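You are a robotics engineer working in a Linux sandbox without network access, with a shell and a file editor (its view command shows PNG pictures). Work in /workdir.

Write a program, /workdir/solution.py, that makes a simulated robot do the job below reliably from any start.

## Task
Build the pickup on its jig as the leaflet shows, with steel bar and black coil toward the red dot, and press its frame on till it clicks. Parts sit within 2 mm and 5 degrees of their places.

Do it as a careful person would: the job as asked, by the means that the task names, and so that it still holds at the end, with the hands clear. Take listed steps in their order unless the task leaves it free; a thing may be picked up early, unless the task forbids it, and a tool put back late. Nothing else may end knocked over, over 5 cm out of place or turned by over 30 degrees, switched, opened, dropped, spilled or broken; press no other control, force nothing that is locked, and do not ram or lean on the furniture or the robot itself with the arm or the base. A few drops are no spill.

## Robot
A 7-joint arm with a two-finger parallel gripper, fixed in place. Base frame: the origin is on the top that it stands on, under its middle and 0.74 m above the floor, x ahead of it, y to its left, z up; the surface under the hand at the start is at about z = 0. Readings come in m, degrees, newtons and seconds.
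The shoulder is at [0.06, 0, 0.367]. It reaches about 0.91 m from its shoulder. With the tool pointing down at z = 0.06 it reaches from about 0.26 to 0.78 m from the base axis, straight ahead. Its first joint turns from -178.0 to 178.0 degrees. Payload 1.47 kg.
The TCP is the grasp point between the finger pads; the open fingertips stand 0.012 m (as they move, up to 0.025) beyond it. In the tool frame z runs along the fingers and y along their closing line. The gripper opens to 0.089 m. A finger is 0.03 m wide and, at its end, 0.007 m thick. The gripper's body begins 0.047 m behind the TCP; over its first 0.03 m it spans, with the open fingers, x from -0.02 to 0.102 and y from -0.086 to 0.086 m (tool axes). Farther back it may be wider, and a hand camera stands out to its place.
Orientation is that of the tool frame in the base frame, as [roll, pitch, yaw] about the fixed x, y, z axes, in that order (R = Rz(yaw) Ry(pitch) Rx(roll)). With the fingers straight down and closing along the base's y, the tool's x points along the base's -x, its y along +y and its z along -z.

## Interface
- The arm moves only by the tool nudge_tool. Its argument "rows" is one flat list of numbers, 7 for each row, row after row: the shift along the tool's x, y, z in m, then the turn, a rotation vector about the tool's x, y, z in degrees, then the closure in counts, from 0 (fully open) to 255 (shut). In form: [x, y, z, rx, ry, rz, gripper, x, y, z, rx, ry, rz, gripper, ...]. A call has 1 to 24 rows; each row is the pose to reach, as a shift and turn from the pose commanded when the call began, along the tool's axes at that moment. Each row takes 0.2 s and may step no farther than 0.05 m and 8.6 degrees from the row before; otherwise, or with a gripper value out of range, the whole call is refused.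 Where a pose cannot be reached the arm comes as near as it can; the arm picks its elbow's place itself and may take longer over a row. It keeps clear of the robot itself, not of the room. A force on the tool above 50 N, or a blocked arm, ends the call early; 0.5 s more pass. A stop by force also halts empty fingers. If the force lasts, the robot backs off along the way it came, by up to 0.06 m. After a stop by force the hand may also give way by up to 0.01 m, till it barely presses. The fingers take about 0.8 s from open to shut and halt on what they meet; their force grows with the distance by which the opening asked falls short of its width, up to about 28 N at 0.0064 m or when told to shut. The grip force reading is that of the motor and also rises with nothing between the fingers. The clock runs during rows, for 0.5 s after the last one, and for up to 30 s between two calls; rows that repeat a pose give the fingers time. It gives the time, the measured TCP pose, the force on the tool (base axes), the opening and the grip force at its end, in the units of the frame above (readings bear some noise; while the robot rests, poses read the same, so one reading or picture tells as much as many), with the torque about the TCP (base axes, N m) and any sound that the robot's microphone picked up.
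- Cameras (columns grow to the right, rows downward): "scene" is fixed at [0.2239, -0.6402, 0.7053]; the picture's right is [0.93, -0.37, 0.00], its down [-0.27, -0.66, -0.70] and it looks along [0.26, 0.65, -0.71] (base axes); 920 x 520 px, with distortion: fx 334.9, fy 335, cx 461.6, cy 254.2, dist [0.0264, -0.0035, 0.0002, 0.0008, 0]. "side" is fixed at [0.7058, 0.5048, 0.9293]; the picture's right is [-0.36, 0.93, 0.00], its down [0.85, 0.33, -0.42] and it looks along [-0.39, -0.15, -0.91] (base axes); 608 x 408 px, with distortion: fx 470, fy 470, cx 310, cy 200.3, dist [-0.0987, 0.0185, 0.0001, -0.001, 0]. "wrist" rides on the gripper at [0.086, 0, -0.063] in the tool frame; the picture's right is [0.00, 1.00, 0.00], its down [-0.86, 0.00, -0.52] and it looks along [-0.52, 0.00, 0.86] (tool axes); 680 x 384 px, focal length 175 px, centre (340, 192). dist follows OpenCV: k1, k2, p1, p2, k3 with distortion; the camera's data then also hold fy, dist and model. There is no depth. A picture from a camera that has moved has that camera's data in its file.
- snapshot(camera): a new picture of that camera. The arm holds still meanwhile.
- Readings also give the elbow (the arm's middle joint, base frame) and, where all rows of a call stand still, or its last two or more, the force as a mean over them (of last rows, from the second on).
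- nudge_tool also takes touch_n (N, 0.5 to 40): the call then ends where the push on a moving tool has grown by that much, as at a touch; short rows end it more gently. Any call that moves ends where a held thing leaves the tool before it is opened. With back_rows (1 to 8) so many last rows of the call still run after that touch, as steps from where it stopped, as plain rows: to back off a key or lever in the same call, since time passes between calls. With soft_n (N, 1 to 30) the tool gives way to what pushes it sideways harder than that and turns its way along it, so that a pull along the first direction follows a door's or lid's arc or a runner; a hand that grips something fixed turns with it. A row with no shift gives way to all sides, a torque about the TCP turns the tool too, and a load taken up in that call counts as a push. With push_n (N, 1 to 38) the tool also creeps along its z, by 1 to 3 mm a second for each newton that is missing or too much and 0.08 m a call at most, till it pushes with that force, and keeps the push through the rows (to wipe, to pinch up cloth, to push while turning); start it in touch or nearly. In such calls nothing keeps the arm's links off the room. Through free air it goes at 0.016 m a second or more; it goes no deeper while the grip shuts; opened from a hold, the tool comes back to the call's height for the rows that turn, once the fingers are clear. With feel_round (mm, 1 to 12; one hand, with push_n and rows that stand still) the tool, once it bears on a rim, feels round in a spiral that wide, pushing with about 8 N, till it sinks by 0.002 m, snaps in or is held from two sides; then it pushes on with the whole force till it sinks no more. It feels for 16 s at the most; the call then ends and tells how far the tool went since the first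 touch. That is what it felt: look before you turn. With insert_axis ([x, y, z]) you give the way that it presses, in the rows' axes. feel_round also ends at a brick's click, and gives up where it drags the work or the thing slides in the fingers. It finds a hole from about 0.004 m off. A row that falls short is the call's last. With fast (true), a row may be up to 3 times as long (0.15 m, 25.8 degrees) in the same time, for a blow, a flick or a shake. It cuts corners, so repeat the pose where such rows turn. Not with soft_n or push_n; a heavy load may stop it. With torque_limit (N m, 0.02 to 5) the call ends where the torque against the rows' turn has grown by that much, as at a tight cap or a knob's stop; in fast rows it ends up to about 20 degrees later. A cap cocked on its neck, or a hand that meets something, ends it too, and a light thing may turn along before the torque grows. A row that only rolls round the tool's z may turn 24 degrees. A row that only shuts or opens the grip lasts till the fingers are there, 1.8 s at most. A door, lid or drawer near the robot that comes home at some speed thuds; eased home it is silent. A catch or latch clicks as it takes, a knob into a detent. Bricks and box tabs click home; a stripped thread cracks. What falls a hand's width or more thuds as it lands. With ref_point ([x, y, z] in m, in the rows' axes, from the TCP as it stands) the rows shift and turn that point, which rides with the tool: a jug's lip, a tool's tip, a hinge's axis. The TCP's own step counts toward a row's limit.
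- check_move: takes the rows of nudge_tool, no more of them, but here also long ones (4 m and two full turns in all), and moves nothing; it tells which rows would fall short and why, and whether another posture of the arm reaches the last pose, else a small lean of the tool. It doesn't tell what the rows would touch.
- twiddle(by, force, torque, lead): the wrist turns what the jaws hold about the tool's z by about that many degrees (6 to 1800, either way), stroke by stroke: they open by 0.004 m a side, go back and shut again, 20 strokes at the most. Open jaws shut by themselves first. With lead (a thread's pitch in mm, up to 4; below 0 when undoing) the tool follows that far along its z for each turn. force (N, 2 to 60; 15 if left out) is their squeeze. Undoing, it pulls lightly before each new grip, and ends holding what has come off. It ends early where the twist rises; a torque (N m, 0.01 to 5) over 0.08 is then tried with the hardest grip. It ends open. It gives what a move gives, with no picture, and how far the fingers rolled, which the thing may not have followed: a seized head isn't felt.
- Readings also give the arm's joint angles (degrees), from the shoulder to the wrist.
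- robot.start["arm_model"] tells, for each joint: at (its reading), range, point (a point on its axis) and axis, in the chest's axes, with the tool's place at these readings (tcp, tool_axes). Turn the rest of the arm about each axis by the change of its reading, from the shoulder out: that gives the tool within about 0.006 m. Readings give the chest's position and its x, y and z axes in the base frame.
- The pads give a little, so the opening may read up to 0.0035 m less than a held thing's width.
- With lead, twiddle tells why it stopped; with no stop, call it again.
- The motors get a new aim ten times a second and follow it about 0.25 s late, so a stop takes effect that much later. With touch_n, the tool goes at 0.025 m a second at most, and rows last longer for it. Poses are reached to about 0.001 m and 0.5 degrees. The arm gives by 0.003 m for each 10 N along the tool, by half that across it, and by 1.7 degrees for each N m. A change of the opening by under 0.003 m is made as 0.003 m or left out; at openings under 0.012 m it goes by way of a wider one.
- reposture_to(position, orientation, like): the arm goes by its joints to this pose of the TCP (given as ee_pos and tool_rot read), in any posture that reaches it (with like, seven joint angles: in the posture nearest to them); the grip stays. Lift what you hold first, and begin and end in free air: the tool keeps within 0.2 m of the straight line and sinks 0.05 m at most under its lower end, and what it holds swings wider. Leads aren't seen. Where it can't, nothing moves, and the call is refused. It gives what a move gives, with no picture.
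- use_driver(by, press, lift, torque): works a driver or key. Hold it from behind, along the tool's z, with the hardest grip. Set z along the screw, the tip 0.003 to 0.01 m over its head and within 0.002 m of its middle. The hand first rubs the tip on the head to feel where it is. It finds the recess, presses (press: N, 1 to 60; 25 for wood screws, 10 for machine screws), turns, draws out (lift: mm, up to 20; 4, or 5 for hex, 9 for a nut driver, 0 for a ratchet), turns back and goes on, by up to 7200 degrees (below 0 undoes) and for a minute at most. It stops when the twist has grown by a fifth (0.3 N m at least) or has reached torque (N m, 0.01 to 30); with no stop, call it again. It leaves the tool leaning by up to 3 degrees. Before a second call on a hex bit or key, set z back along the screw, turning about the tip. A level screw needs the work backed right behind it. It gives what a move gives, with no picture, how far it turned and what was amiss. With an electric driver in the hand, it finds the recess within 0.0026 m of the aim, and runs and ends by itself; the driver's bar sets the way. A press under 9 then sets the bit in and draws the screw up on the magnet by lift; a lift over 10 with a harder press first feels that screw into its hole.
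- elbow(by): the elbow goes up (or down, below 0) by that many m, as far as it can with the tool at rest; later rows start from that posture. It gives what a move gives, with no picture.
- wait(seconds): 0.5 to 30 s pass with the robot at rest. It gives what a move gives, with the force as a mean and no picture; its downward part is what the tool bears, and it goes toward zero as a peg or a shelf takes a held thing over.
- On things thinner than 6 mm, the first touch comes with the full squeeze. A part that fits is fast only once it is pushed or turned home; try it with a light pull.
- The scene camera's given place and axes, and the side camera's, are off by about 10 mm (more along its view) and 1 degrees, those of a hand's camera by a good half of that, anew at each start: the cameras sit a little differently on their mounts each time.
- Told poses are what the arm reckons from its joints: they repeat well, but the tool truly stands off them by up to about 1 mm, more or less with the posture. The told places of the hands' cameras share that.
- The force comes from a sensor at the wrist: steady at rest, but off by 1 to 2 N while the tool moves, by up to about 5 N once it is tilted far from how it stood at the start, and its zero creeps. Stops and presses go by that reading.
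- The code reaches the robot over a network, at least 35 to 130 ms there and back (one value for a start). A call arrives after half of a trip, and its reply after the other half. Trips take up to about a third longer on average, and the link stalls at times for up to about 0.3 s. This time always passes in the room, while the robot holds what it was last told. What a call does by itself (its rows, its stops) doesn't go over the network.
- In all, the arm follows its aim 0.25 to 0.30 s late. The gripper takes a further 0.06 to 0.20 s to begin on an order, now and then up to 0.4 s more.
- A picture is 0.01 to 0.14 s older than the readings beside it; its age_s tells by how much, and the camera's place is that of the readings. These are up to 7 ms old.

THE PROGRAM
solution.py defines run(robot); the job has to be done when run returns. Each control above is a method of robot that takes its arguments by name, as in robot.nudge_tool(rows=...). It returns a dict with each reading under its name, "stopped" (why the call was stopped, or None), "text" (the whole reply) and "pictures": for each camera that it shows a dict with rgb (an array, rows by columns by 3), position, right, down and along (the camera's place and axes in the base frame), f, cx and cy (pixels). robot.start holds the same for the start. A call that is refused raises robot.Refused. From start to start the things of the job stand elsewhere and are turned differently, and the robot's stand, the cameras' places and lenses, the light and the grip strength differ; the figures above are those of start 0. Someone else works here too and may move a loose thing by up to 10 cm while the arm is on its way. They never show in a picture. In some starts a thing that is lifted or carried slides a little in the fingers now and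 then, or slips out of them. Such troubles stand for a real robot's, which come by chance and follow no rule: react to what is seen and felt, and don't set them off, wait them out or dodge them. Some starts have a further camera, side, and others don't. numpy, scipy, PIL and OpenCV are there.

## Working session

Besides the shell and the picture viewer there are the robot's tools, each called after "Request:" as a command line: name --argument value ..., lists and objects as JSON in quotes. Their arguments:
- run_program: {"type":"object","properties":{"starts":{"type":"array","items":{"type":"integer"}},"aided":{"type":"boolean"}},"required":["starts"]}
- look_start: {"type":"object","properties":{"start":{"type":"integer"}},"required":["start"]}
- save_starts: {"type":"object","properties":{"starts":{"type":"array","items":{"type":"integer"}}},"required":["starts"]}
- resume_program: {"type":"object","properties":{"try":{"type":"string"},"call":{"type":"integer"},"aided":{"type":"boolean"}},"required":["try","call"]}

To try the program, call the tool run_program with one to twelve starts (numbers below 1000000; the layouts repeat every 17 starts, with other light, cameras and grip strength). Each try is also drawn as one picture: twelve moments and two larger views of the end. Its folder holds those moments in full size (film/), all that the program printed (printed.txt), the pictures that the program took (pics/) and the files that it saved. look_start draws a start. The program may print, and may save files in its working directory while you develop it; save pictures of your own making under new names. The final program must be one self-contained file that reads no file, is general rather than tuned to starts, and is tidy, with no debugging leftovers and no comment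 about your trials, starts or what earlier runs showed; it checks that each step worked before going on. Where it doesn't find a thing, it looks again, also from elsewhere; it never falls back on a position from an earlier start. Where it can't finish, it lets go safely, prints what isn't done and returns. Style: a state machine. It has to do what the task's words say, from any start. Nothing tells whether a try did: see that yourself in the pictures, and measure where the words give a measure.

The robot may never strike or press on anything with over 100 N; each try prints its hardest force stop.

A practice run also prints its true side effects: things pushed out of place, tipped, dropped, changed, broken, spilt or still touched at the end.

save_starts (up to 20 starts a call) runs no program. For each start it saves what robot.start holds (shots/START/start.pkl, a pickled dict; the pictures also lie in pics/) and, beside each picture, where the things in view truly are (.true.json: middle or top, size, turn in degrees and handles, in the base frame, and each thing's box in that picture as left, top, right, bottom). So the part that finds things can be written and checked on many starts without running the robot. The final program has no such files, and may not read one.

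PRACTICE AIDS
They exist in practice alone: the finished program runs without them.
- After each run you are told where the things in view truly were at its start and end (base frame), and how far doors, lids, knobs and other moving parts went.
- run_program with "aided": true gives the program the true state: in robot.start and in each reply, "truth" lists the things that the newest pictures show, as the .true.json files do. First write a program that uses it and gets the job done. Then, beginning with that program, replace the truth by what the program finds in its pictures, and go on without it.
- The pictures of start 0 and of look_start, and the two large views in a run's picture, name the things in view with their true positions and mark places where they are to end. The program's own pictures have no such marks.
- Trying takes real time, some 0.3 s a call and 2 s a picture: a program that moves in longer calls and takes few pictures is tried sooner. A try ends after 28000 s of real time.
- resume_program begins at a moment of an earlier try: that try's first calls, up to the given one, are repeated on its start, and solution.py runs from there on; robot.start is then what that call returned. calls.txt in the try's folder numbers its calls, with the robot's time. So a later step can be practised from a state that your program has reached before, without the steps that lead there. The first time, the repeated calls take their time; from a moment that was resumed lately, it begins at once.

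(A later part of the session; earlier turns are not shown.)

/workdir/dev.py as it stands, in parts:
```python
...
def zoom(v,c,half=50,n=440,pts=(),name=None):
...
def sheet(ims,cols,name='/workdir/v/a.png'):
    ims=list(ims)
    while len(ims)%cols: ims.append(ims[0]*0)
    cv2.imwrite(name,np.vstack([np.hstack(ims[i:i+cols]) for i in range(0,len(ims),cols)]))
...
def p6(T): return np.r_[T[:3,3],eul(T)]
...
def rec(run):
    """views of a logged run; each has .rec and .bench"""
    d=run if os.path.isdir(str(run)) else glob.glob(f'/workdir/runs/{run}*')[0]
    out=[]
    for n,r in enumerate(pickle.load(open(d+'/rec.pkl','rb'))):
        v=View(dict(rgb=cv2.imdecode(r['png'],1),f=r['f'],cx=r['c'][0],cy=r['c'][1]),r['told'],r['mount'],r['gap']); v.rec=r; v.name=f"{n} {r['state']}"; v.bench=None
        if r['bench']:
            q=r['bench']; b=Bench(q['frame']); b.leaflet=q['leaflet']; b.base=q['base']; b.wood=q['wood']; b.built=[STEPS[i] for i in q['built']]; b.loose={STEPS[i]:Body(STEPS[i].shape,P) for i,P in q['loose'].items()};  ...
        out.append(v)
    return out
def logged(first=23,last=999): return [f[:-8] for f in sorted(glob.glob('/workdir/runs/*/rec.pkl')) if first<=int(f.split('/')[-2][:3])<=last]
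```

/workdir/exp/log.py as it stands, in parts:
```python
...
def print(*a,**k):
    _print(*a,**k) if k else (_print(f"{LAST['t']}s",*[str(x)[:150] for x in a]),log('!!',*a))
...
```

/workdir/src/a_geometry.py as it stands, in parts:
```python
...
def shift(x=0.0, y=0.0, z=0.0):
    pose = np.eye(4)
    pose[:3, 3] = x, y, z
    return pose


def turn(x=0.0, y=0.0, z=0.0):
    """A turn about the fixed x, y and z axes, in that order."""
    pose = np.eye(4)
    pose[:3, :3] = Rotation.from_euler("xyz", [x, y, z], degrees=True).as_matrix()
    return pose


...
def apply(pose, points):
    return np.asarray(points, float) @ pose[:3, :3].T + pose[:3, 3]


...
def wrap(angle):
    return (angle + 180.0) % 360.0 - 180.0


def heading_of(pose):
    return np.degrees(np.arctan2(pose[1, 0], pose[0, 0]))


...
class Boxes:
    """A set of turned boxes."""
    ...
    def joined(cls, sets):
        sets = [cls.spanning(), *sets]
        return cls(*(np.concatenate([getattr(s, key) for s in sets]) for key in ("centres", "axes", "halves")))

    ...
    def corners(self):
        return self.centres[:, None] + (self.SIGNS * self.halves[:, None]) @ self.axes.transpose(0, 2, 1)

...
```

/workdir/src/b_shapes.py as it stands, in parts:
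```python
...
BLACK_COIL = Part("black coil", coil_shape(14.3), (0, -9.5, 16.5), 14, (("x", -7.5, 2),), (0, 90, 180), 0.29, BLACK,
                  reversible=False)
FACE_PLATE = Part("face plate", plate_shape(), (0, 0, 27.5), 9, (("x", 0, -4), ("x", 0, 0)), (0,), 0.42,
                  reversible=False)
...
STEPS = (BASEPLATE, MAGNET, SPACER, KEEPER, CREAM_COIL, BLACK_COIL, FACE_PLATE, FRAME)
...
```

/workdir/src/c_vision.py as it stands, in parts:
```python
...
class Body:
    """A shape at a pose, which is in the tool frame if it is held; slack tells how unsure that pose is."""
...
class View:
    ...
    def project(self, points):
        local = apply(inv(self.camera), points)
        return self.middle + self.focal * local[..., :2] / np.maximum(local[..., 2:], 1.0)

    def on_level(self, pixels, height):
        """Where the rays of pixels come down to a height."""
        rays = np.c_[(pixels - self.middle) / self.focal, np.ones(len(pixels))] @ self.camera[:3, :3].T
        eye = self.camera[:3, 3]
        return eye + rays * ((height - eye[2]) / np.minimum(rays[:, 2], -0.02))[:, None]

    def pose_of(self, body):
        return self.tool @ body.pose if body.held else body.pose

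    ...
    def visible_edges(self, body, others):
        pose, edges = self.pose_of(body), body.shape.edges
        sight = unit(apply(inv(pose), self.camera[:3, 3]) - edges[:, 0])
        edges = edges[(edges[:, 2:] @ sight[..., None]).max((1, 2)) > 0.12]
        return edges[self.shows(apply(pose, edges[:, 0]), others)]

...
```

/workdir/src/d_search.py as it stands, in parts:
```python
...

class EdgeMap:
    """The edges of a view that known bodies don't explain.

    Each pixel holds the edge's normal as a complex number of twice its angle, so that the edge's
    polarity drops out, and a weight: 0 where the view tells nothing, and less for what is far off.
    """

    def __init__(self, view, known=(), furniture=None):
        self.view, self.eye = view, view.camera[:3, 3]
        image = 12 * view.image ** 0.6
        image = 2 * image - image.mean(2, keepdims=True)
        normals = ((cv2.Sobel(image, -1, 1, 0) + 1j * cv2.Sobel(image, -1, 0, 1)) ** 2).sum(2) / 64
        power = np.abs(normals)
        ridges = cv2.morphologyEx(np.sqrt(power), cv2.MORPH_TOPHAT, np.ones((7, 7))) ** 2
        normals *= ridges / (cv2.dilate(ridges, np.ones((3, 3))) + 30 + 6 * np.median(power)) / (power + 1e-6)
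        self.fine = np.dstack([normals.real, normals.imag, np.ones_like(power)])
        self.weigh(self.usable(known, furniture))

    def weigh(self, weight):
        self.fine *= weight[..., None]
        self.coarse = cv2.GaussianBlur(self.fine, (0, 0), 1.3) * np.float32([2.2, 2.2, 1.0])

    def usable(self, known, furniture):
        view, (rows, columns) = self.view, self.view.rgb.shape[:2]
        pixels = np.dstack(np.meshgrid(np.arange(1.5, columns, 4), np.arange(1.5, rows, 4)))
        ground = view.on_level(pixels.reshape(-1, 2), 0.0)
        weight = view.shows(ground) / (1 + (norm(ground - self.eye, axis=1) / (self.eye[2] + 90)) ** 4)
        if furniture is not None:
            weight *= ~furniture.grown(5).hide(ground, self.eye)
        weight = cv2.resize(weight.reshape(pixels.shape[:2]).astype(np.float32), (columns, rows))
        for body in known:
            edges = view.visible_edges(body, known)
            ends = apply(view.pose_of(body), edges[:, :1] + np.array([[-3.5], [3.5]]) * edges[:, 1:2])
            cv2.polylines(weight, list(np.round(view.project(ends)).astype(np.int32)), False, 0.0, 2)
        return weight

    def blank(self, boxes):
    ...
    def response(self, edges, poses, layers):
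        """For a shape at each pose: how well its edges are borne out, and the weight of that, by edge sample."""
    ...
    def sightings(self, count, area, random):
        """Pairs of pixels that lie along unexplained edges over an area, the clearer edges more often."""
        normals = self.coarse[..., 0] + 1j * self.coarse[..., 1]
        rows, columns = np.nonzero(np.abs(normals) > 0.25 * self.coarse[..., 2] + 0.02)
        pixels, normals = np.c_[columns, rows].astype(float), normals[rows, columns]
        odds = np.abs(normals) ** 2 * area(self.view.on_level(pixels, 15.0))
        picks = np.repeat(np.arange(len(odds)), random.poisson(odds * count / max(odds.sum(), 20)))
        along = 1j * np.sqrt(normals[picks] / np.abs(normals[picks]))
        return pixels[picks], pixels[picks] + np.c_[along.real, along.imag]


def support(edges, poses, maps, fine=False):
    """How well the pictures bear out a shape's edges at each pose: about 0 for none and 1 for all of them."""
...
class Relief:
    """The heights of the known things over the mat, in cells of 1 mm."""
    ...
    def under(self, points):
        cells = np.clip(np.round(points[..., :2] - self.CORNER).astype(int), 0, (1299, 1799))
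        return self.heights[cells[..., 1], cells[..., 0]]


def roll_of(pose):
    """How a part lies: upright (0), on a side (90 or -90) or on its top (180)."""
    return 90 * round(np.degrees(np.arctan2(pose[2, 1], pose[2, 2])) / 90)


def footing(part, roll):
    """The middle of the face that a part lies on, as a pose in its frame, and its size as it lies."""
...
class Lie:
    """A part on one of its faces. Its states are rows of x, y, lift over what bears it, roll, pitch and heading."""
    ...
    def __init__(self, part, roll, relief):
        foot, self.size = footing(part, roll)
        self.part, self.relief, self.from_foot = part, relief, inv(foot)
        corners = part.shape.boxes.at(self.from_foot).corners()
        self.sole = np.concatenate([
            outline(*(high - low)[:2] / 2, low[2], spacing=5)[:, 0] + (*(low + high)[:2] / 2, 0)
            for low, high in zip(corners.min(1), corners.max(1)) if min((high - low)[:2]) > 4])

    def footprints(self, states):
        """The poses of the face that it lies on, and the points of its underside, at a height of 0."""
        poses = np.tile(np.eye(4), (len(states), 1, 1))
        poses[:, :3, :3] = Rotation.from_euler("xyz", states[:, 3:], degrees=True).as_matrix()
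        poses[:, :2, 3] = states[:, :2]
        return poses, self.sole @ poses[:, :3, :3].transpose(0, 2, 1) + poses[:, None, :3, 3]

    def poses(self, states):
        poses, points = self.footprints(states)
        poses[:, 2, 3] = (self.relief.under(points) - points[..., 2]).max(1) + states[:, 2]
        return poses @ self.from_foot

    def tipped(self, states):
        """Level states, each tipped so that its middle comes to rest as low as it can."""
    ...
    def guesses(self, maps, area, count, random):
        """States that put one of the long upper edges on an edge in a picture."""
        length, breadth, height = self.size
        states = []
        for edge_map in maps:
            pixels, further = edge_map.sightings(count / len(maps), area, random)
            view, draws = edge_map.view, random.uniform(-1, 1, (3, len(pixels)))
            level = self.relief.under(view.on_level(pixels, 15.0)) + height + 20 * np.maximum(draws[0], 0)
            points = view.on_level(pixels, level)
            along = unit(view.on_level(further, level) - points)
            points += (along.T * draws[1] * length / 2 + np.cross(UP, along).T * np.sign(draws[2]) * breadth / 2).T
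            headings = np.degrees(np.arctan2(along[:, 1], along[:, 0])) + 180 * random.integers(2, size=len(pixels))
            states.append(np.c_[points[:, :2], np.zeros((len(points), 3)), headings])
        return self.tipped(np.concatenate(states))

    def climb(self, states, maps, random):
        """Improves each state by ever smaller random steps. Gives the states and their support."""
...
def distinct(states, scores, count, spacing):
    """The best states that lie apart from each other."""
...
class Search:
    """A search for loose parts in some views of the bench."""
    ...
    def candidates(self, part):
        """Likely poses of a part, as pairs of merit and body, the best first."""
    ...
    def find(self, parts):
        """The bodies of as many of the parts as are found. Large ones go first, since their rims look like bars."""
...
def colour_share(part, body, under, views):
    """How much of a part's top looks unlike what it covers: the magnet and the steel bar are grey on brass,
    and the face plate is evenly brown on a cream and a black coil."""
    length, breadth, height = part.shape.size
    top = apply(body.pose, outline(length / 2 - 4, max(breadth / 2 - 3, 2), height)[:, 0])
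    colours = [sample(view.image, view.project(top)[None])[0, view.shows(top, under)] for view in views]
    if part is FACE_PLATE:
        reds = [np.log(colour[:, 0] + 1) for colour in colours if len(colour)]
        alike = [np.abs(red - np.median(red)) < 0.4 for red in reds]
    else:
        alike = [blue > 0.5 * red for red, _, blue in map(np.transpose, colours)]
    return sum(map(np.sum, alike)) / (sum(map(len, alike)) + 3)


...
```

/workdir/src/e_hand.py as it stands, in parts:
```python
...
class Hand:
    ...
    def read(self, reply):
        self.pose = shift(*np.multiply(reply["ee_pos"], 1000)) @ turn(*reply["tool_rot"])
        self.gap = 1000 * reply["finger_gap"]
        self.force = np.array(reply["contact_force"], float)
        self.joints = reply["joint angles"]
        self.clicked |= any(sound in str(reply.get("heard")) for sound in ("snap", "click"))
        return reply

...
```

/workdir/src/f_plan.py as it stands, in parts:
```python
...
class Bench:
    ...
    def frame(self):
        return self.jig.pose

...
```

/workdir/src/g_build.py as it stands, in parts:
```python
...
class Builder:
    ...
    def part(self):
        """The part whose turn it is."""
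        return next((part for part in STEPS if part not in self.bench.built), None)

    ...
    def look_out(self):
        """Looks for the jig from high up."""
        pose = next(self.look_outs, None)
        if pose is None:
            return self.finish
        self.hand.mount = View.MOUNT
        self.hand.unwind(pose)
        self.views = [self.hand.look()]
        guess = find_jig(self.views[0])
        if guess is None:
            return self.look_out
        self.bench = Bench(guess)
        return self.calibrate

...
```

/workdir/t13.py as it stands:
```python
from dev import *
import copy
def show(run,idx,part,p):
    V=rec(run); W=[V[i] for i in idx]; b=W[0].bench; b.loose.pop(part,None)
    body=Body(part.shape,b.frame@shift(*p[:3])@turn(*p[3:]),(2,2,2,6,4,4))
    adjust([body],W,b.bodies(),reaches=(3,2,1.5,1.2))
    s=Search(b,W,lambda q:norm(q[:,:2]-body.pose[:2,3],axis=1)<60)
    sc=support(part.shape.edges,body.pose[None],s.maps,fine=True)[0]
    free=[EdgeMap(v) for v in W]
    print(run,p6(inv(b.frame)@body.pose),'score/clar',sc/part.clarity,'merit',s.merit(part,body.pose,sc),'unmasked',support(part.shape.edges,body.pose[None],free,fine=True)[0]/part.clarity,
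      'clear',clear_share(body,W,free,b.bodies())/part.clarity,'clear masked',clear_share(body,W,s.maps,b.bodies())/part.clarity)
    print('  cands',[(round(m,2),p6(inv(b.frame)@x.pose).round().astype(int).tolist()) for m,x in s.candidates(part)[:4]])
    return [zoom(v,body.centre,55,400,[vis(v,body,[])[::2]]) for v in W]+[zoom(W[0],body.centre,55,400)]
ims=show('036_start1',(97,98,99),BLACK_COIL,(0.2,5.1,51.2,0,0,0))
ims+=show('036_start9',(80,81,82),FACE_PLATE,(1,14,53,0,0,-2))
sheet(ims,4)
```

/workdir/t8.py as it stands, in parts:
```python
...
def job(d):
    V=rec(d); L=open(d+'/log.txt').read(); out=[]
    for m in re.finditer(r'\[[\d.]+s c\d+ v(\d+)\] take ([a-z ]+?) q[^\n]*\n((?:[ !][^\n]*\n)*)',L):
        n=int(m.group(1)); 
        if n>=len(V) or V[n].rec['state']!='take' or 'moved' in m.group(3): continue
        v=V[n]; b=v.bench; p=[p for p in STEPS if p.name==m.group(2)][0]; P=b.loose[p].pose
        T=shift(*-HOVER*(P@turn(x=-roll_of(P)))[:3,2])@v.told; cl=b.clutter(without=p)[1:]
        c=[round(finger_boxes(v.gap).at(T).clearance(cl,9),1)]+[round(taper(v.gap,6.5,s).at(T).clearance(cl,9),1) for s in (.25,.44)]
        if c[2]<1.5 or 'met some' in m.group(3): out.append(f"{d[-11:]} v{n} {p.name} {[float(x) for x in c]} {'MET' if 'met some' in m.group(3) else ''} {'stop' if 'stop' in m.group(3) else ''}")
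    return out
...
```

View /workdir/v/a.png

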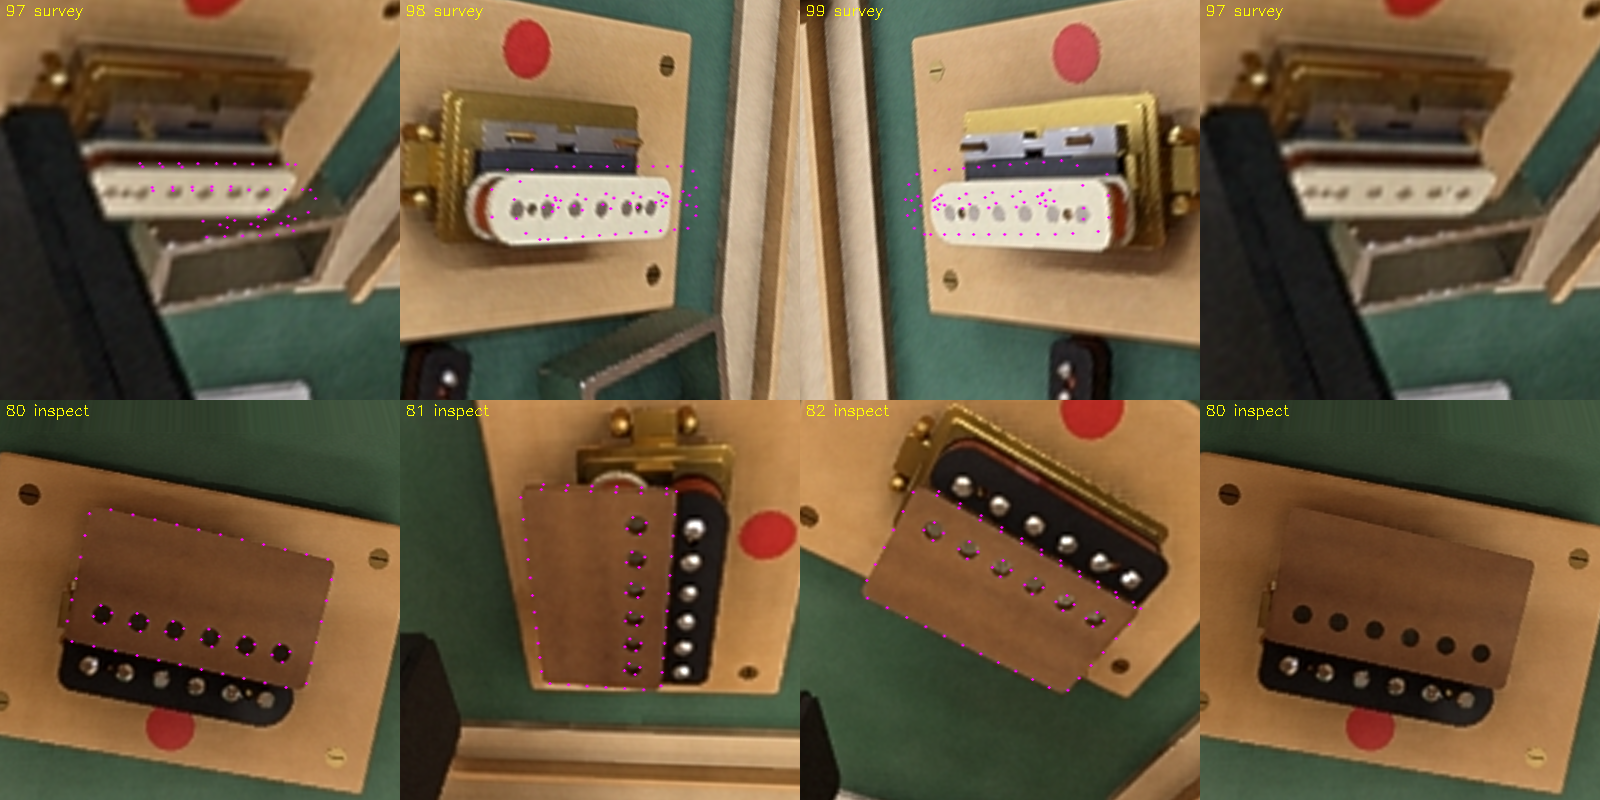

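```bash
cd /workdir && export OMP_NUM_THREADS=1 && sed -i "s|glob.glob(f'/workdir/runs/{run}\*')\[0\]|sorted(glob.glob(f'/workdir/runs/{run}*'))[0]|" dev.py && python3 t13.py
```

```text
036_start1 [ 0.18  5.08 51.22 -0.47  0.16 -0.07] score/clar 0.57587105 merit 0.12587106227874756 unmasked 0.9728324 clear 1.5264192 clear masked 1.4567182
  cands [(np.float64(0.12), [0, 5, 50, 1, 1, 1])]
036_start9 [ 0.8  14.75 52.55 -1.26 -0.07 -2.28] score/clar 0.81381005 merit 0.36381006240844727 unmasked 0.97051436 clear 1.2784563 clear masked 1.3857651
  cands []
```

View /workdir/v/a.png

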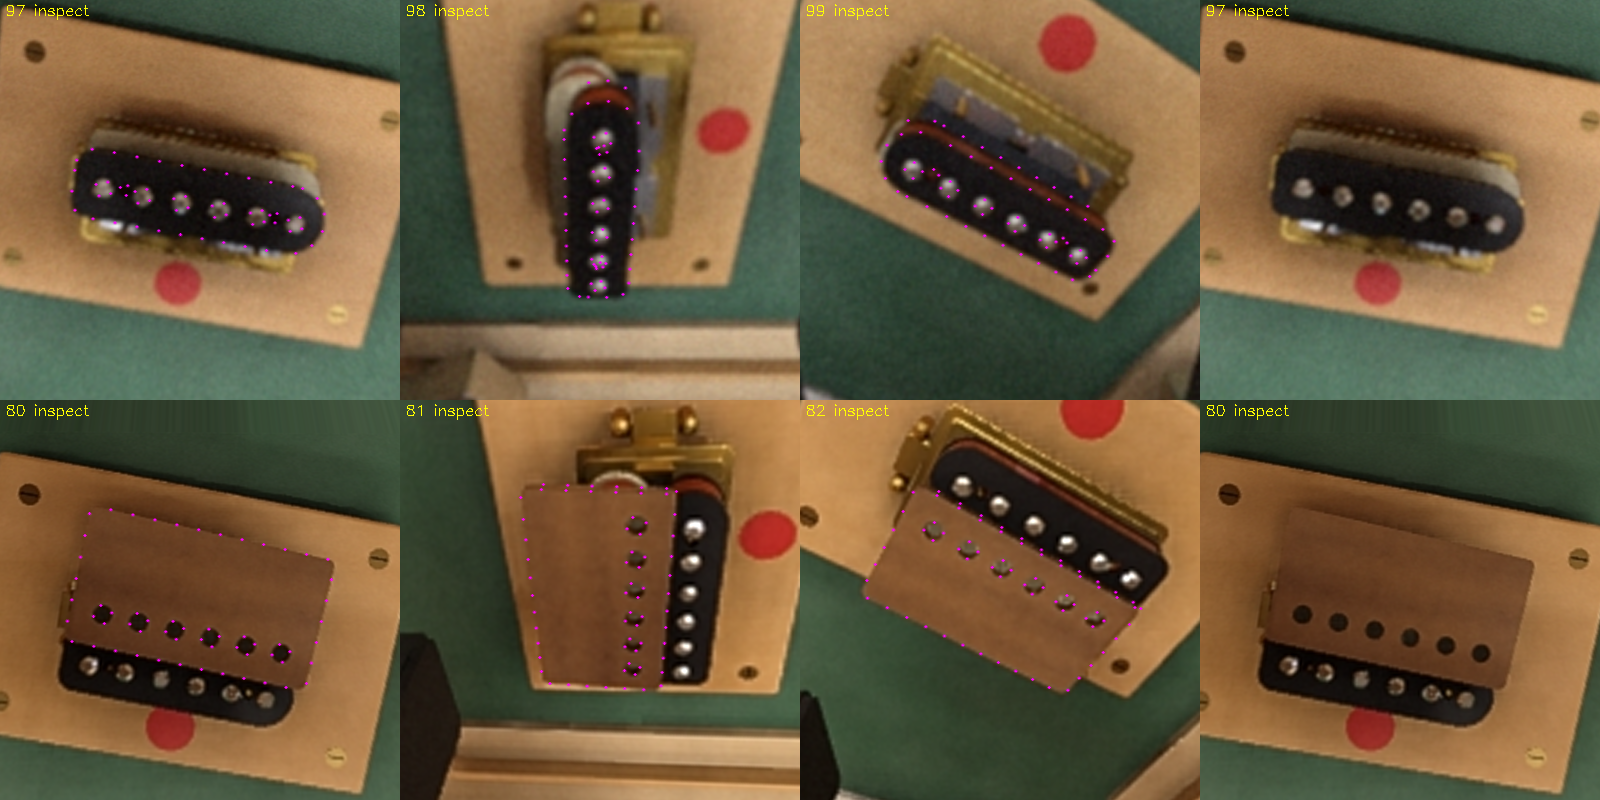

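```bash
cd /workdir && export OMP_NUM_THREADS=1 && cat ev1.py ev2.py t9.py; ls bak; python3 - <<'E'
import re
p='src/d_search.py'; s=open(p).read()
s=s.replace('''        self.fine = np.dstack([normals.real, normals.imag, np.ones_like(power)])
        self.weigh(self.usable(known, furniture))
''','''        self.fine = np.dstack([normals.real, normals.imag, np.ones_like(power)])
        self.weigh(self.in_sight(furniture))
        self.weigh(self.unexplained(known))
''')
s=s.replace("    def usable(self, known, furniture):\n","    def in_sight(self, furniture):\n")
s=s.replace('''        weight = cv2.resize(weight.reshape(pixels.shape[:2]).astype(np.float32), (columns, rows))
        for body in known:
            edges = view.visible_edges(body, known)
            ends = apply(view.pose_of(body), edges[:, :1] + np.array([[-3.5], [3.5]]) * edges[:, 1:2])
            cv2.polylines(weight, list(np.round(view.project(ends)).astype(np.int32)), False, 0.0, 2)
        return weight
''','''        return cv2.resize(weight.reshape(pixels.shape[:2]).astype(np.float32), (columns, rows))

    def unexplained(self, known):
        """A weight of 0 along those edges of known bodies that the picture does show."""
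        view, weight = self.view, np.ones(self.fine.shape[:2], np.float32)
        for body in known:
            edges = view.visible_edges(body, known)
            if len(edges):
                agreement, worth = self.response(edges, body.pose[None], self.coarse)
                edges = edges[agreement[0] >= SEEN * worth[0]]
                ends = apply(body.pose, edges[:, :1] + np.array([[-3.5], [3.5]]) * edges[:, 1:2])
                cv2.polylines(weight, list(np.round(view.project(ends)).astype(np.int32)), False, 0.0, 2)
        return weight
''')
s=s.replace("class EdgeMap:","SEEN = 0.08\nclass EdgeMap:")
s=s.replace('''        odds = np.abs(normals) ** 2 * area(self.view.on_level(pixels, 15.0))
''','''        odds = np.abs(normals) ** 2 * (area(self.view.on_level(pixels, 10.0)) | area(self.view.on_level(pixels, 45.0)))
''')
s=s.replace('''        return self.heights[cells[..., 1], cells[..., 0]]
''','''        return self.heights[cells[..., 1], cells[..., 0]]

    def bearing(self, view, pixels, height, random):
        """For each pixel, the level of one of the surfaces on which a thing of that height could show there."""
        levels = np.arange(0, 65, 4)[:, None]
        heights = np.array([self.under(view.on_level(pixels, level + height)) for level in levels])
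        choices = ((np.abs(heights - levels) <= 2) + random.random(heights.shape)).argmax(0)
        return heights[choices, np.arange(len(pixels))]
''')
s=s.replace("level = self.relief.under(view.on_level(pixels, 15.0)) + height + 20 * np.maximum(draws[0], 0)","level = self.relief.bearing(view, pixels, height, random) + height + 20 * np.maximum(draws[0], 0)")
open(p,'w').write(s)
E
python3 t13.py
```

```text
from dev import *
import dev,time,sys
from multiprocessing import Pool
cv2.setNumThreads(1)
def setup(d,ks=range(12)):
    J,M=cal[d]
    V=[load(f'{d}/survey{k}.pkl',M) for k in ks if os.path.exists(f'{d}/survey{k}.pkl')]; T=truth_of(V); L=T.get('leaflet') or truth_of([load(d+'/look0.pkl'),load(d+'/look1.pkl')]).get('leaflet')
    Lp=shift(*np.multiply(L['centre'][:2],1000))@turn(z=L['yaw'])@shift(0,-97) if L else J@shift(0,215)
    b=Bench(J); b.leaflet=Lp@shift(0,4)@turn(x=63); b.wood=np.median(shades(apply(J,outline(50,42,20)[:,0]),V,b.jig.boxes.grown(-1)))
    return b,V,T
def good(p,P,t):
    c=Body(p.shape,P).centre
    return norm(c[:2]-np.multiply(t['centre'][:2],1000))<6 and abs(wrap(2*(heading_of(P)-t['yaw'])))<16
def job(d):
    b,V,T=setup(d); J=b.frame
    maps=[EdgeMap(v,b.bodies(),b.furniture()) for v in V]
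    area=lambda P:(np.abs(apply(inv(J),P)[:,:2]-(0,-15))<(360,260)).all(1)
    rel=Relief(b.clutter()); out=[]; C=[np.multiply(T[n]['centre'][:2],1000) for n in NAMES.values() if n in T]
    for n,p in PN.items():
        c=candidates(p,(0,90) if n in('magnet','keeper','spacer','black','cream') else (0,),maps,rel,area); t=T.get(NAMES[n])
        g=max([s for s,P in c if t and good(p,P,t)]+[0]); f=max([s for s,P in c if min(norm(P[:2,3]-x) for x in C)>35]+[0])
        out.append(f'{n[:5]} {g:.2f}/{f:.2f}')
    return f"{int(d.split('start')[1])%17:2d} "+' '.join(out)
if __name__=='__main__':
    if len(sys.argv)>1: exec(sys.argv[1],dev.__dict__)
    with Pool(2) as P:
        for r in P.imap(job,DS): print(r)
# survey + close-up inspection, as the program would; stores poses
from ev1 import *
def job(d):
    b,V,T=setup(d); J=b.frame; M=cal[d][1]; out={}; txt=[]
    b.loose=Search(b,V,lambda P:(np.abs(apply(inv(J),P)[:,:2]-(0,-15))<(360,260)).all(1)).find(STEPS)
    for n,p in PN.items():
        t=T[NAMES[n]]; c0=np.multiply(t['centre'],1000); old=b.loose.pop(p,None) or print("MISSING",d,n) or Body(p.shape,pickle.load(open("gt.pkl","rb"))[DS.index(d)][n][0])
        CV=[load(f,M) for f in sorted(glob.glob(f'{d}/{n}[0-2].pkl')+glob.glob(f'{d}/bar[0-2].pkl'))]
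        CV=[v for v in CV if norm(v.camera[:2,3]-c0[:2])<130 and norm(np.multiply(truth_of([v]).get(NAMES[n],t)['centre'],1000)-c0)<3][:3]
        CV=CV+sorted(V,key=lambda v:norm(v.camera[:2,3]-c0[:2]))[:3]
        S=Search(b,CV,lambda P:norm(P[:,:2]-old.centre[:2],axis=1)<55)
        m,body=S.examine(p,[old.pose]+[c.pose for _,c in S.candidates(p)[:2]]); raw=body.pose; body.pose=S.bedded(p,raw); b.loose[p]=body
        out[n]=(body.pose,m,0,len(CV),t); e=norm(body.centre[:2]-c0[:2]); dy=abs(wrap((heading_of(body.pose)-t['yaw'])*(1+p.reversible)))
        txt.append(f"{n[:3]} {m:.2f} {tilt_of(body.pose):.0f}/{t['tilt']}"+(' !!' if e>3.5 or dy>6 else ''))
    return out,' '.join(txt)
if __name__=='__main__':
    with Pool(2) as P: R=P.map(job,DS)
    pickle.dump([r[0] for r in R],open('gt.pkl','wb'))
    for i,r in enumerate(R): print(i,r[1])
from dev import *
from multiprocessing import Pool
import collections
def pres(b,views):
    part=BASEPLATE
    body, under = Body(part.shape, b.seat_of(part), (1, 1, 1, 2, 1, 1)), [b.jig, *b.stack(without=part)]
    adjust([body, b.jig], views, under[1:], reaches=(3, 2, 1.5, 1.2))
    return presence(part, body, under, views)
def job(d):
    V=rec(d); out=[]; n=0
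    while n<len(V):
        v=V[n]; st=v.rec['state']
        if st=='approach' and len(v.bench.built)>1: out.append((st,len(v.bench.built),round(pres(v.bench,[v]),2),d[-2:]))
        if st=='survey' and V[n-1].rec['state']!='survey' and n+3<len(V) and len(v.bench.built)>1: out.append((st,len(v.bench.built),round(pres(v.bench,V[n+1:n+4]),2),d[-2:]))
        n+=1
    # empty jig with a believed stack
    b=V[16].bench
    if b and not b.built:
        for k in (2,4,6,7):
            b.built=list(STEPS[:k]); out.append(('empty',k,round(pres(b,V[2:5]),2),d[-2:]))
    return out
if __name__=='__main__':
    D=collections.defaultdict(list)
    with Pool(2) as P:
        for o in P.map(job,logged(26,26)+logged(34,34)):
            for st,k,p,s in o: D[st,k].append((float(p),s))
    for k in sorted(D): x=sorted(D[k]); print(k,len(x),x[:5],x[-2:])
c5a
c6a
c7a
c7b
gt_old.pkl
src_2024
src_2041
036_start1 [ 0.18  5.08 51.22 -0.47  0.16 -0.07] score/clar 0.6476692 merit 0.19766920804977417 unmasked 0.9728324 clear 1.5264192 clear masked 1.4171727
  cands [(np.float64(0.13), [0, 5, 51, 0, 0, -179]), (np.float64(0.01), [0, 5, 63, 179, 1, 0])]
036_start9 [ 0.8  14.75 52.55 -1.26 -0.07 -2.28] score/clar 0.8966539 merit 0.44665390253067017 unmasked 0.97051436 clear 1.2784563 clear masked 1.365184
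  cands []
```

```bash
cd /workdir && export OMP_NUM_THREADS=1 && cat > t14.py <<'E'
from dev import *
def show(run,idx,part,p):
    V=rec(run); W=[V[i] for i in idx]; b=W[0].bench; b.loose.pop(part,None)
    P=b.frame@shift(*p[:3])@turn(*p[3:])
    s=Search(b,W,lambda q:norm(q[:,:2]-b.frame[:2,3],axis=1)<60)
    lie=Lie(part,0,Relief(Boxes.joined(s.known)))
    st=lie.guesses(s.maps,s.area,6000,s.random); edges = part.shape.edges[::1 + len(part.shape.edges) // 50]
    sc=support(edges,lie.poses(st),s.maps); o=np.argsort(-sc)
    near=(norm(st[:,:2]-P[:2,3],axis=1)<4)&(np.abs(wrap(st[:,5]-heading_of(P)))<6)
    print(len(st),near.sum(),'true coarse',support(edges,P[None],s.maps),'top',sc[o[:18:4]],'near',sc[near].round(2)[:12])
    print([p6(inv(b.frame)@x).round().tolist() for x in lie.poses(st[near][:6])])
    t=np.array([[*P[:2,3],0,0,0,heading_of(P)]]); print('level',p6(inv(b.frame)@lie.poses(t)[0]),'tipped',p6(inv(b.frame)@lie.poses(lie.tipped(t))[0]))
    k=distinct(st,sc,18,7); a,c=lie.climb(st[k],s.maps,s.random); print([(round(float(x),2),p6(inv(b.frame)@y).round().tolist()) for x,y in sorted(zip(c,lie.poses(a)),key=lambda e:-e[0])[:3]])
    ims=[]
    for m in s.maps:
        v=m.view; keep=v.rgb; f=m.fine; v.rgb=np.dstack([np.hypot(f[...,0],f[...,1])*400,np.hypot(f[...,0],f[...,1])*400,f[...,2]*120]).clip(0,255).astype(np.uint8); ims.append(zoom(v,P[:3,3],55,400)); v.rgb=keep
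    return ims+[zoom(W[0],P[:3,3],55,400)]
ims=show('036_start1',(97,98,99),BLACK_COIL,(0.2,5.1,51.2,0,0,0))
ims+=show('036_start9',(80,81,82),FACE_PLATE,(.8,14.75,52.55,-1.2,0,-2.3))
sheet(ims,4)
E
python3 t14.py
```

```text
5880 5 true coarse [0.31] top [0.15 0.1  0.09 0.08 0.08] near [ 0.08 -0.07  0.06 -0.    0.13]
[[2.0, 7.0, 53.0, 20.0, 6.0, 3.0], [3.0, 4.0, 51.0, 30.0, 6.0, -2.0], [4.0, 5.0, 52.0, 20.0, 6.0, -2.0], [-1.0, 4.0, 59.0, 40.0, -0.0, -6.0], [0.0, 5.0, 53.0, -0.0, -0.0, -6.0]]
level [ 0.2  5.1 52.7 -0.   0.  -0. ] tipped [ 0.2  5.1 52.7 -0.   0.  -0. ]
[(0.19, [0.0, 5.0, 52.0, 1.0, 2.0, 0.0]), (0.18, [1.0, 5.0, 53.0, 1.0, 0.0, 1.0]), (0.16, [1.0, 7.0, 52.0, 7.0, 0.0, -1.0])]
5964 36 true coarse [0.4] top [0.16 0.11 0.11 0.1  0.1 ] near [-0.01  0.01 -0.01  0.02  0.    0.01 -0.    0.01  0.02  0.03  0.01  0.03]
[[2.0, 18.0, 46.0, -40.0, 12.0, -1.0], [1.0, 17.0, 41.0, -40.0, 0.0, 1.0], [2.0, 18.0, 46.0, -40.0, 12.0, 2.0], [3.0, 17.0, 46.0, -40.0, 12.0, 0.0], [3.0, 17.0, 46.0, -40.0, 12.0, -3.0], [3.0, 16.0, 46.0, -40.0, 12.0, -2.0]]
level [ 0.8  14.75 52.7  -0.    0.   -2.3 ] tipped [  0.8   14.75  40.81 -40.     0.    -2.3 ]
[(0.19, [1.0, 14.0, 51.0, -23.0, 11.0, -5.0]), (0.13, [-0.0, -16.0, 41.0, -41.0, -1.0, 177.0]), (0.13, [-6.0, 62.0, 15.0, -46.0, 3.0, 1.0])]
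```

View /workdir/v/a.png

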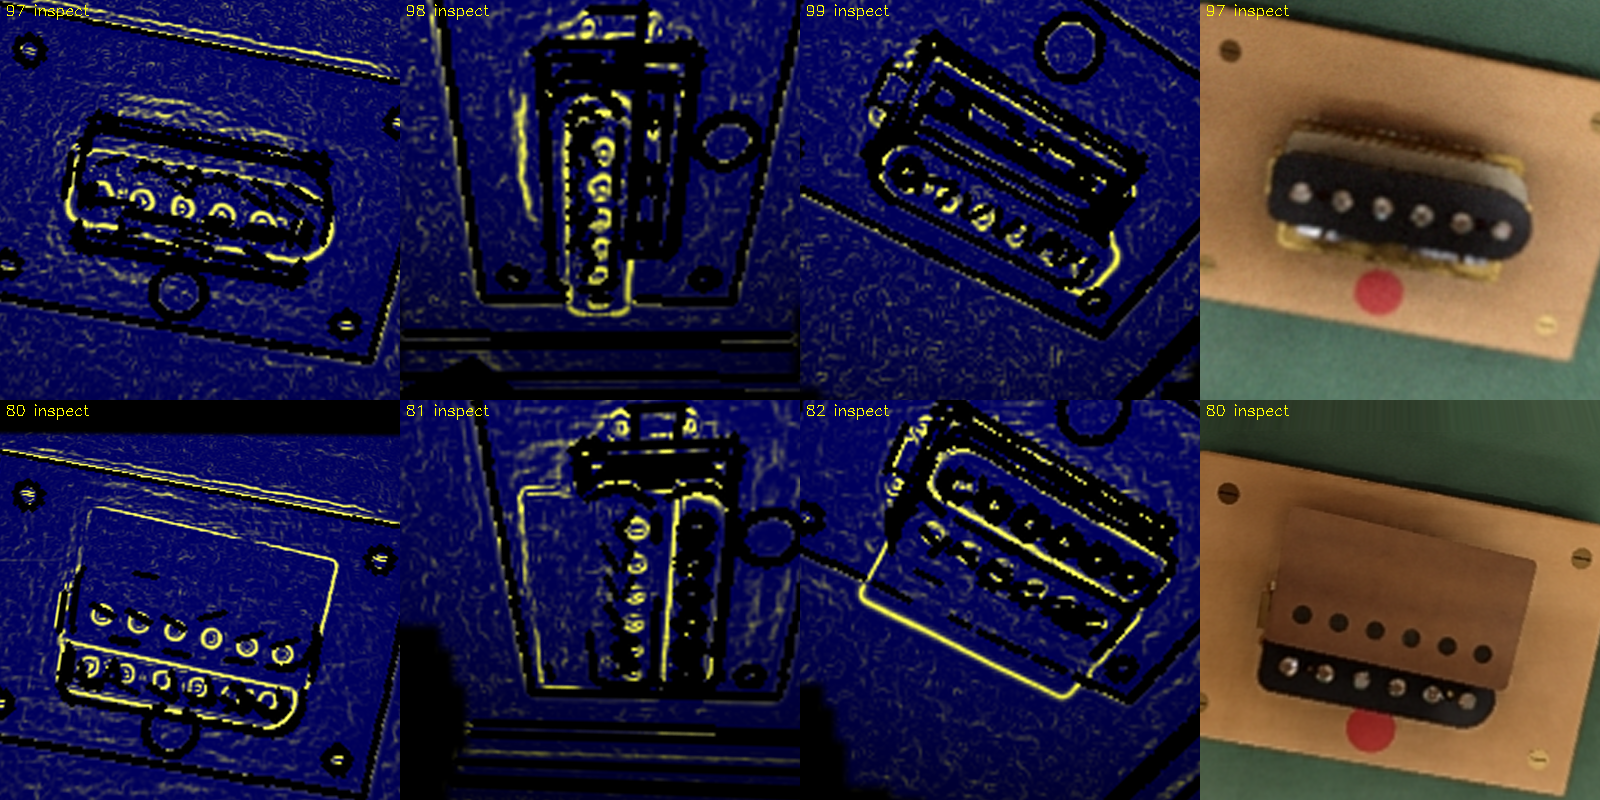

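```bash
cd /workdir && export OMP_NUM_THREADS=1 && python3 - <<'E'
p='src/d_search.py'; s=open(p).read()
old=s[s.index("        self.sole = np.concatenate(["):s.index("    def footprints")]
s=s.replace(old,'''        self.sole = np.array([
            (x, y, low[2]) for low, high in zip(corners.min(1), corners.max(1)) if min((high - low)[:2]) > 4
            for x, y in itertools.product(*(np.linspace(low[k], high[k], 2 + int(high[k] - low[k]) // 6) for k in (0, 1)))])

''')
s=s.replace('''        return self.tipped(np.concatenate(states))
''','''        states = np.concatenate(states)
        return np.concatenate([states[::3], self.tipped(states)])
''')
open(p,'w').write(s)
E
python3 t14.py; python3 t13.py
cat > ev8.py <<'E'
"""replays every logged survey: what the search finds now against what the close-ups then showed"""
from dev import *
from multiprocessing import Pool
import re,time,warnings; warnings.simplefilter('ignore'); cv2.setNumThreads(1)
def cases(d):
    L=open(d+'/log.txt').read().split('\n'); out=[]
    for i,l in enumerate(L):
        m=re.match(r'\[.* v(\d+)\] survey (.*?) q',l)
        if not m or 'calibrate' in [x for x in L[:i] if x.startswith('[')][-1]: continue
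        nxt=[k for k in range(i+1,len(L)) if L[k].startswith('[')]
        if len(nxt)<2 or f'inspect {m[2]}' not in L[nxt[0]]: continue
        ex=[x for x in L[nxt[0]:nxt[1]] if 'examine' in x]
        if ex and float(ex[0].split()[1])>0.2: out.append((d,int(m[1]),m[2],[float(x) for x in ex[0].split('[')[1].strip(' ]').split()]))
    return out
def job(c):
    d,n,name,t=c; V=rec(d)[n:n+12]; b=V[-1].bench; b.loose={}; part=next(p for p in STEPS if p.name==name); b.built=list(STEPS[:STEPS.index(part)]); t0=time.time()
    s=Search(b,V,b.within_reach); T=Body(part.shape,b.frame@shift(*t[:3])@turn(*t[3:]))
    f=s.find([p for p in STEPS if p not in b.built]); t1=time.time()-t0
    b.loose={p:x for p,x in f.items() if p is not part}; cs=Search(b,V,b.within_reach).candidates(part)
    good=[m for m,x in cs if norm(x.centre-T.centre)<7]; bad=[m for m,x in cs if norm(x.centre-T.centre)>15]
    return f"{d[14:]:12s} v{n:3d} {name:11s} {str(np.round(t).astype(int).tolist()):32s} {'ok ' if part in f and norm(f[part].centre-T.centre)<7 else 'BAD'} {len(f)}/{8-len(b.built)} {max(good+[-1]):.2f}/{max(bad+[-1]):.2f} {t1:.0f}s"
if __name__=='__main__':
    C=[c for d in logged(26,int(sys.argv[2]) if len(sys.argv)>2 else 999) if int(d[14:17])>=int(sys.argv[1]) and os.path.exists(d+'/log.txt') for c in cases(d)]
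    seen=set(); C=[c for c in C if (k:=(c[0],c[2],round(c[3][0]/6),round(c[3][1]/6))) not in seen and not seen.add(k)]
    C+=[('/workdir/runs/036_start9',83,'face plate',[.8,14.75,52.55,-1.2,0,-2.3]),('/workdir/runs/036_start9',103,'face plate',[.8,14.75,52.55,-1.2,0,-2.3]),('/workdir/runs/036_start1',85,'black coil',[0.2,5.1,51.2,0,0,0])]
    with Pool(2) as P:
        for r in P.imap(job,C): print(r,flush=True)
E
time python3 ev8.py 26 > ev8.txt; cat ev8.txt
```

```text
7840 7 true coarse [0.31] top [0.22 0.15 0.14 0.13 0.13] near [0.05 0.1  0.05 0.12 0.12 0.1  0.13]
[[2.0, 7.0, 53.0, -0.0, 0.0, 3.0], [-1.0, 4.0, 53.0, -0.0, -0.0, -6.0], [2.0, 7.0, 53.0, -0.0, 0.0, 3.0], [3.0, 4.0, 53.0, -0.0, 0.0, -2.0], [4.0, 5.0, 53.0, -0.0, 0.0, -2.0], [-1.0, 4.0, 53.0, -0.0, -0.0, -6.0]]
level [ 0.2  5.1 53.2 -0.   0.  -0. ] tipped [ 0.2  5.1 53.2 -0.   0.  -0. ]
[(0.19, [1.0, 5.0, 52.0, 0.0, 0.0, 1.0]), (0.19, [1.0, 5.0, 52.0, 0.0, 0.0, 0.0]), (0.19, [0.0, 5.0, 52.0, 2.0, 0.0, 0.0])]
7952 45 true coarse [0.4] top [0.35 0.31 0.26 0.26 0.25] near [0.03 0.01 0.19 0.22 0.2  0.16 0.22 0.35 0.26 0.03 0.05 0.03]
[[2.0, 18.0, 51.0, -40.0, 0.0, 2.0], [3.0, 17.0, 51.0, -40.0, 0.0, 0.0], [3.0, 14.0, 53.0, -0.0, 0.0, 0.0], [2.0, 15.0, 53.0, -0.0, 0.0, 1.0], [-3.0, 14.0, 53.0, -0.0, 0.0, -2.0], [-1.0, 14.0, 53.0, -0.0, 0.0, -3.0]]
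level [ 0.8  14.75 52.7  -0.    0.   -2.3 ] tipped [ 0.8  14.75 52.7  -0.    0.   -2.3 ]
[(0.36, [1.0, 15.0, 53.0, -1.0, -1.0, -2.0]), (0.36, [1.0, 15.0, 53.0, -1.0, -1.0, -3.0]), (0.35, [1.0, 15.0, 53.0, -0.0, -0.0, -2.0])]
036_start1 [ 0.18  5.08 51.22 -0.47  0.16 -0.07] score/clar 0.6476692 merit 0.19766920804977417 unmasked 0.9728324 clear 1.5264192 clear masked 1.4171727
  cands [(np.float64(0.28), [0, 5, 51, 0, 1, 0]), (np.float64(0.07), [0, 5, 63, -179, 0, 0])]
036_start9 [ 0.8  14.75 52.55 -1.26 -0.07 -2.28] score/clar 0.8966539 merit 0.44665390253067017 unmasked 0.97051436 clear 1.2784563 clear masked 1.365184
  cands [(np.float64(0.4), [1, 15, 53, 0, 0, -2]), (np.float64(0.16), [21, 14, 53, 0, -1, -2])]
026_start49  v 44 spacer      [3, -114, 0, 2, 0, -86]          ok  6/6 0.72/-1.00 8s
026_start54  v 24 magnet      [9, -125, 0, -4, 0, 174]         ok  7/7 0.69/-1.00 8s
026_start56  v141 frame       [26, 134, 0, 0, 0, 26]           ok  1/1 0.51/-1.00 2s
026_start59  v 36 spacer      [47, -120, 4, 93, 0, -65]        ok  6/6 0.46/0.09 7s
026_start59  v 92 black coil  [168, -208, 0, 1, 0, 50]         ok  3/3 0.63/0.19 5s
026_start60  v 44 steel bar   [-89, 42, 0, 1, 0, 60]           ok  5/5 0.47/0.23 6s
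034_start62  v 80 face plate  [10, -44, 20, 0, 0, 6]           ok  2/2 0.58/0.05 3s
034_start63  v 64 black coil  [278, -57, 0, -1, 0, 156]        ok  3/3 0.58/0.12 5s
034_start64  v 66 black coil  [3, -90, 0, 1, 0, 92]            ok  3/3 0.67/0.13 4s
034_start64  v 82 black coil  [20, -130, 0, 1, 0, 2]           ok  3/3 0.69/0.18 5s
034_start64  v115 frame       [-88, 92, 0, 0, 0, -72]          ok  1/1 0.61/-1.00 5s
034_start66  v 32 magnet      [-21, -118, 0, 0, 0, 7]          ok  7/7 0.64/-1.00 9s
034_start66  v 64 steel bar   [-64, 114, 3, 89, 0, 10]         ok  5/5 0.46/0.15 7s
034_start66  v124 frame       [-6, -133, 0, -1, 0, 169]        ok  1/1 0.64/-1.00 2s
034_start67  v 17 baseplate   [-109, -58, 4, 1, 4, 65]         ok  8/8 0.46/-1.00 10s
034_start69  v 28 magnet      [-95, 29, -1, 8, 1, -100]        ok  7/7 0.38/-1.00 9s
035_start86  v 80 face plate  [29, -92, 0, 0, 0, -177]         ok  2/2 0.73/0.11 3s
035_start86  v104 frame       [-89, 92, 22, 90, 0, 143]        ok  1/1 0.17/-1.00 2s
035_start91  v 40 spacer      [33, 84, 0, 0, 0, -115]          ok  6/6 0.68/-1.00 8s
036_start0   v 24 magnet      [-14, -113, 1, 1, 0, -160]       ok  7/7 0.64/-1.00 8s
036_start0   v 48 spacer      [11, 153, 0, 2, 0, -166]         ok  6/6 0.67/-1.00 9s
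036_start1   v 17 baseplate   [-43, -162, 0, 1, -1, 71]        ok  8/8 0.63/-1.00 9s
036_start10  v 17 baseplate   [51, -137, 0, -1, 0, -180]       ok  8/8 0.74/-1.00 9s
036_start10  v 85 cream coil  [13, -37, 20, -4, 0, -167]       ok  4/4 0.60/0.09 6s
036_start2   v 32 spacer      [248, -38, 1, 10, 0, -132]       ok  6/6 0.56/-1.00 7s
036_start2   v 50 spacer      [110, -113, 5, -2, 8, 142]       ok  6/6 0.54/-1.00 8s
036_start2   v110 face plate  [123, -84, 10, 1, -17, -3]       ok  2/2 0.58/-1.00 3s
036_start2   v138 frame       [-109, 54, 4, 9, -1, 95]         ok  1/1 0.46/-1.00 2s
036_start2   v159 frame       [-7, 0, 54, -4, 0, -2]           ok  1/1 0.45/-1.00 3s
036_start3   v 36 spacer      [72, -88, 0, 4, 0, -17]          ok  6/6 0.61/-1.00 8s
036_start3   v 68 cream coil  [23, -136, 0, 0, 0, -6]          ok  4/4 0.59/0.07 6s
036_start3   v 84 cream coil  [6, -75, 0, 0, 0, -12]           ok  4/4 0.60/0.04 6s
036_start3   v115 cream coil  [44, -215, 0, 1, 0, 49]          ok  4/4 0.42/0.04 6s
036_start4   v 24 magnet      [-58, 43, 26, 92, 0, -11]        ok  7/7 0.56/0.11 8s
036_start4   v 42 magnet      [-29, -108, 5, 91, 0, 9]         ok  7/7 0.55/-1.00 8s
036_start4   v 60 magnet      [8, -263, 5, 89, 0, 164]         ok  7/7 0.47/-1.00 8s
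036_start4   v 78 magnet      [12, -270, 5, 91, 0, 106]        ok  7/7 0.42/0.15 8s
036_start5   v 21 baseplate   [115, -123, 3, 24, 0, -23]       ok  8/8 0.52/-1.00 9s
036_start5   v 37 baseplate   [129, -206, 0, 0, 0, 0]          ok  8/8 0.69/-1.00 9s
036_start5   v 60 magnet      [101, -192, 0, -1, 0, -151]      ok  7/7 0.55/-1.00 8s
036_start6   v 33 magnet      [-90, -6, 0, -2, 0, -78]         ok  7/7 0.38/-1.00 8s
036_start7   v 79 black coil  [71, 91, 15, -179, 0, 68]        ok  3/3 0.39/0.02 5s
036_start8   v 65 black coil  [219, -163, 0, 2, 0, 117]        ok  3/3 0.45/0.05 4s
036_start8   v 96 black coil  [160, -251, 0, 2, 0, 97]         ok  3/3 0.39/-1.00 4s
036_start9   v 83 face plate  [1, 15, 53, -1, 0, -2]           ok  2/2 0.41/0.09 3s
036_start9   v103 face plate  [1, 15, 53, -1, 0, -2]           ok  2/2 0.43/0.06 3s
036_start1   v 85 black coil  [0, 5, 51, 0, 0, 0]              ok  3/3 0.45/-1.00 4s
real	3m39.643s
user	6m30.976s
sys	0m15.486s
```

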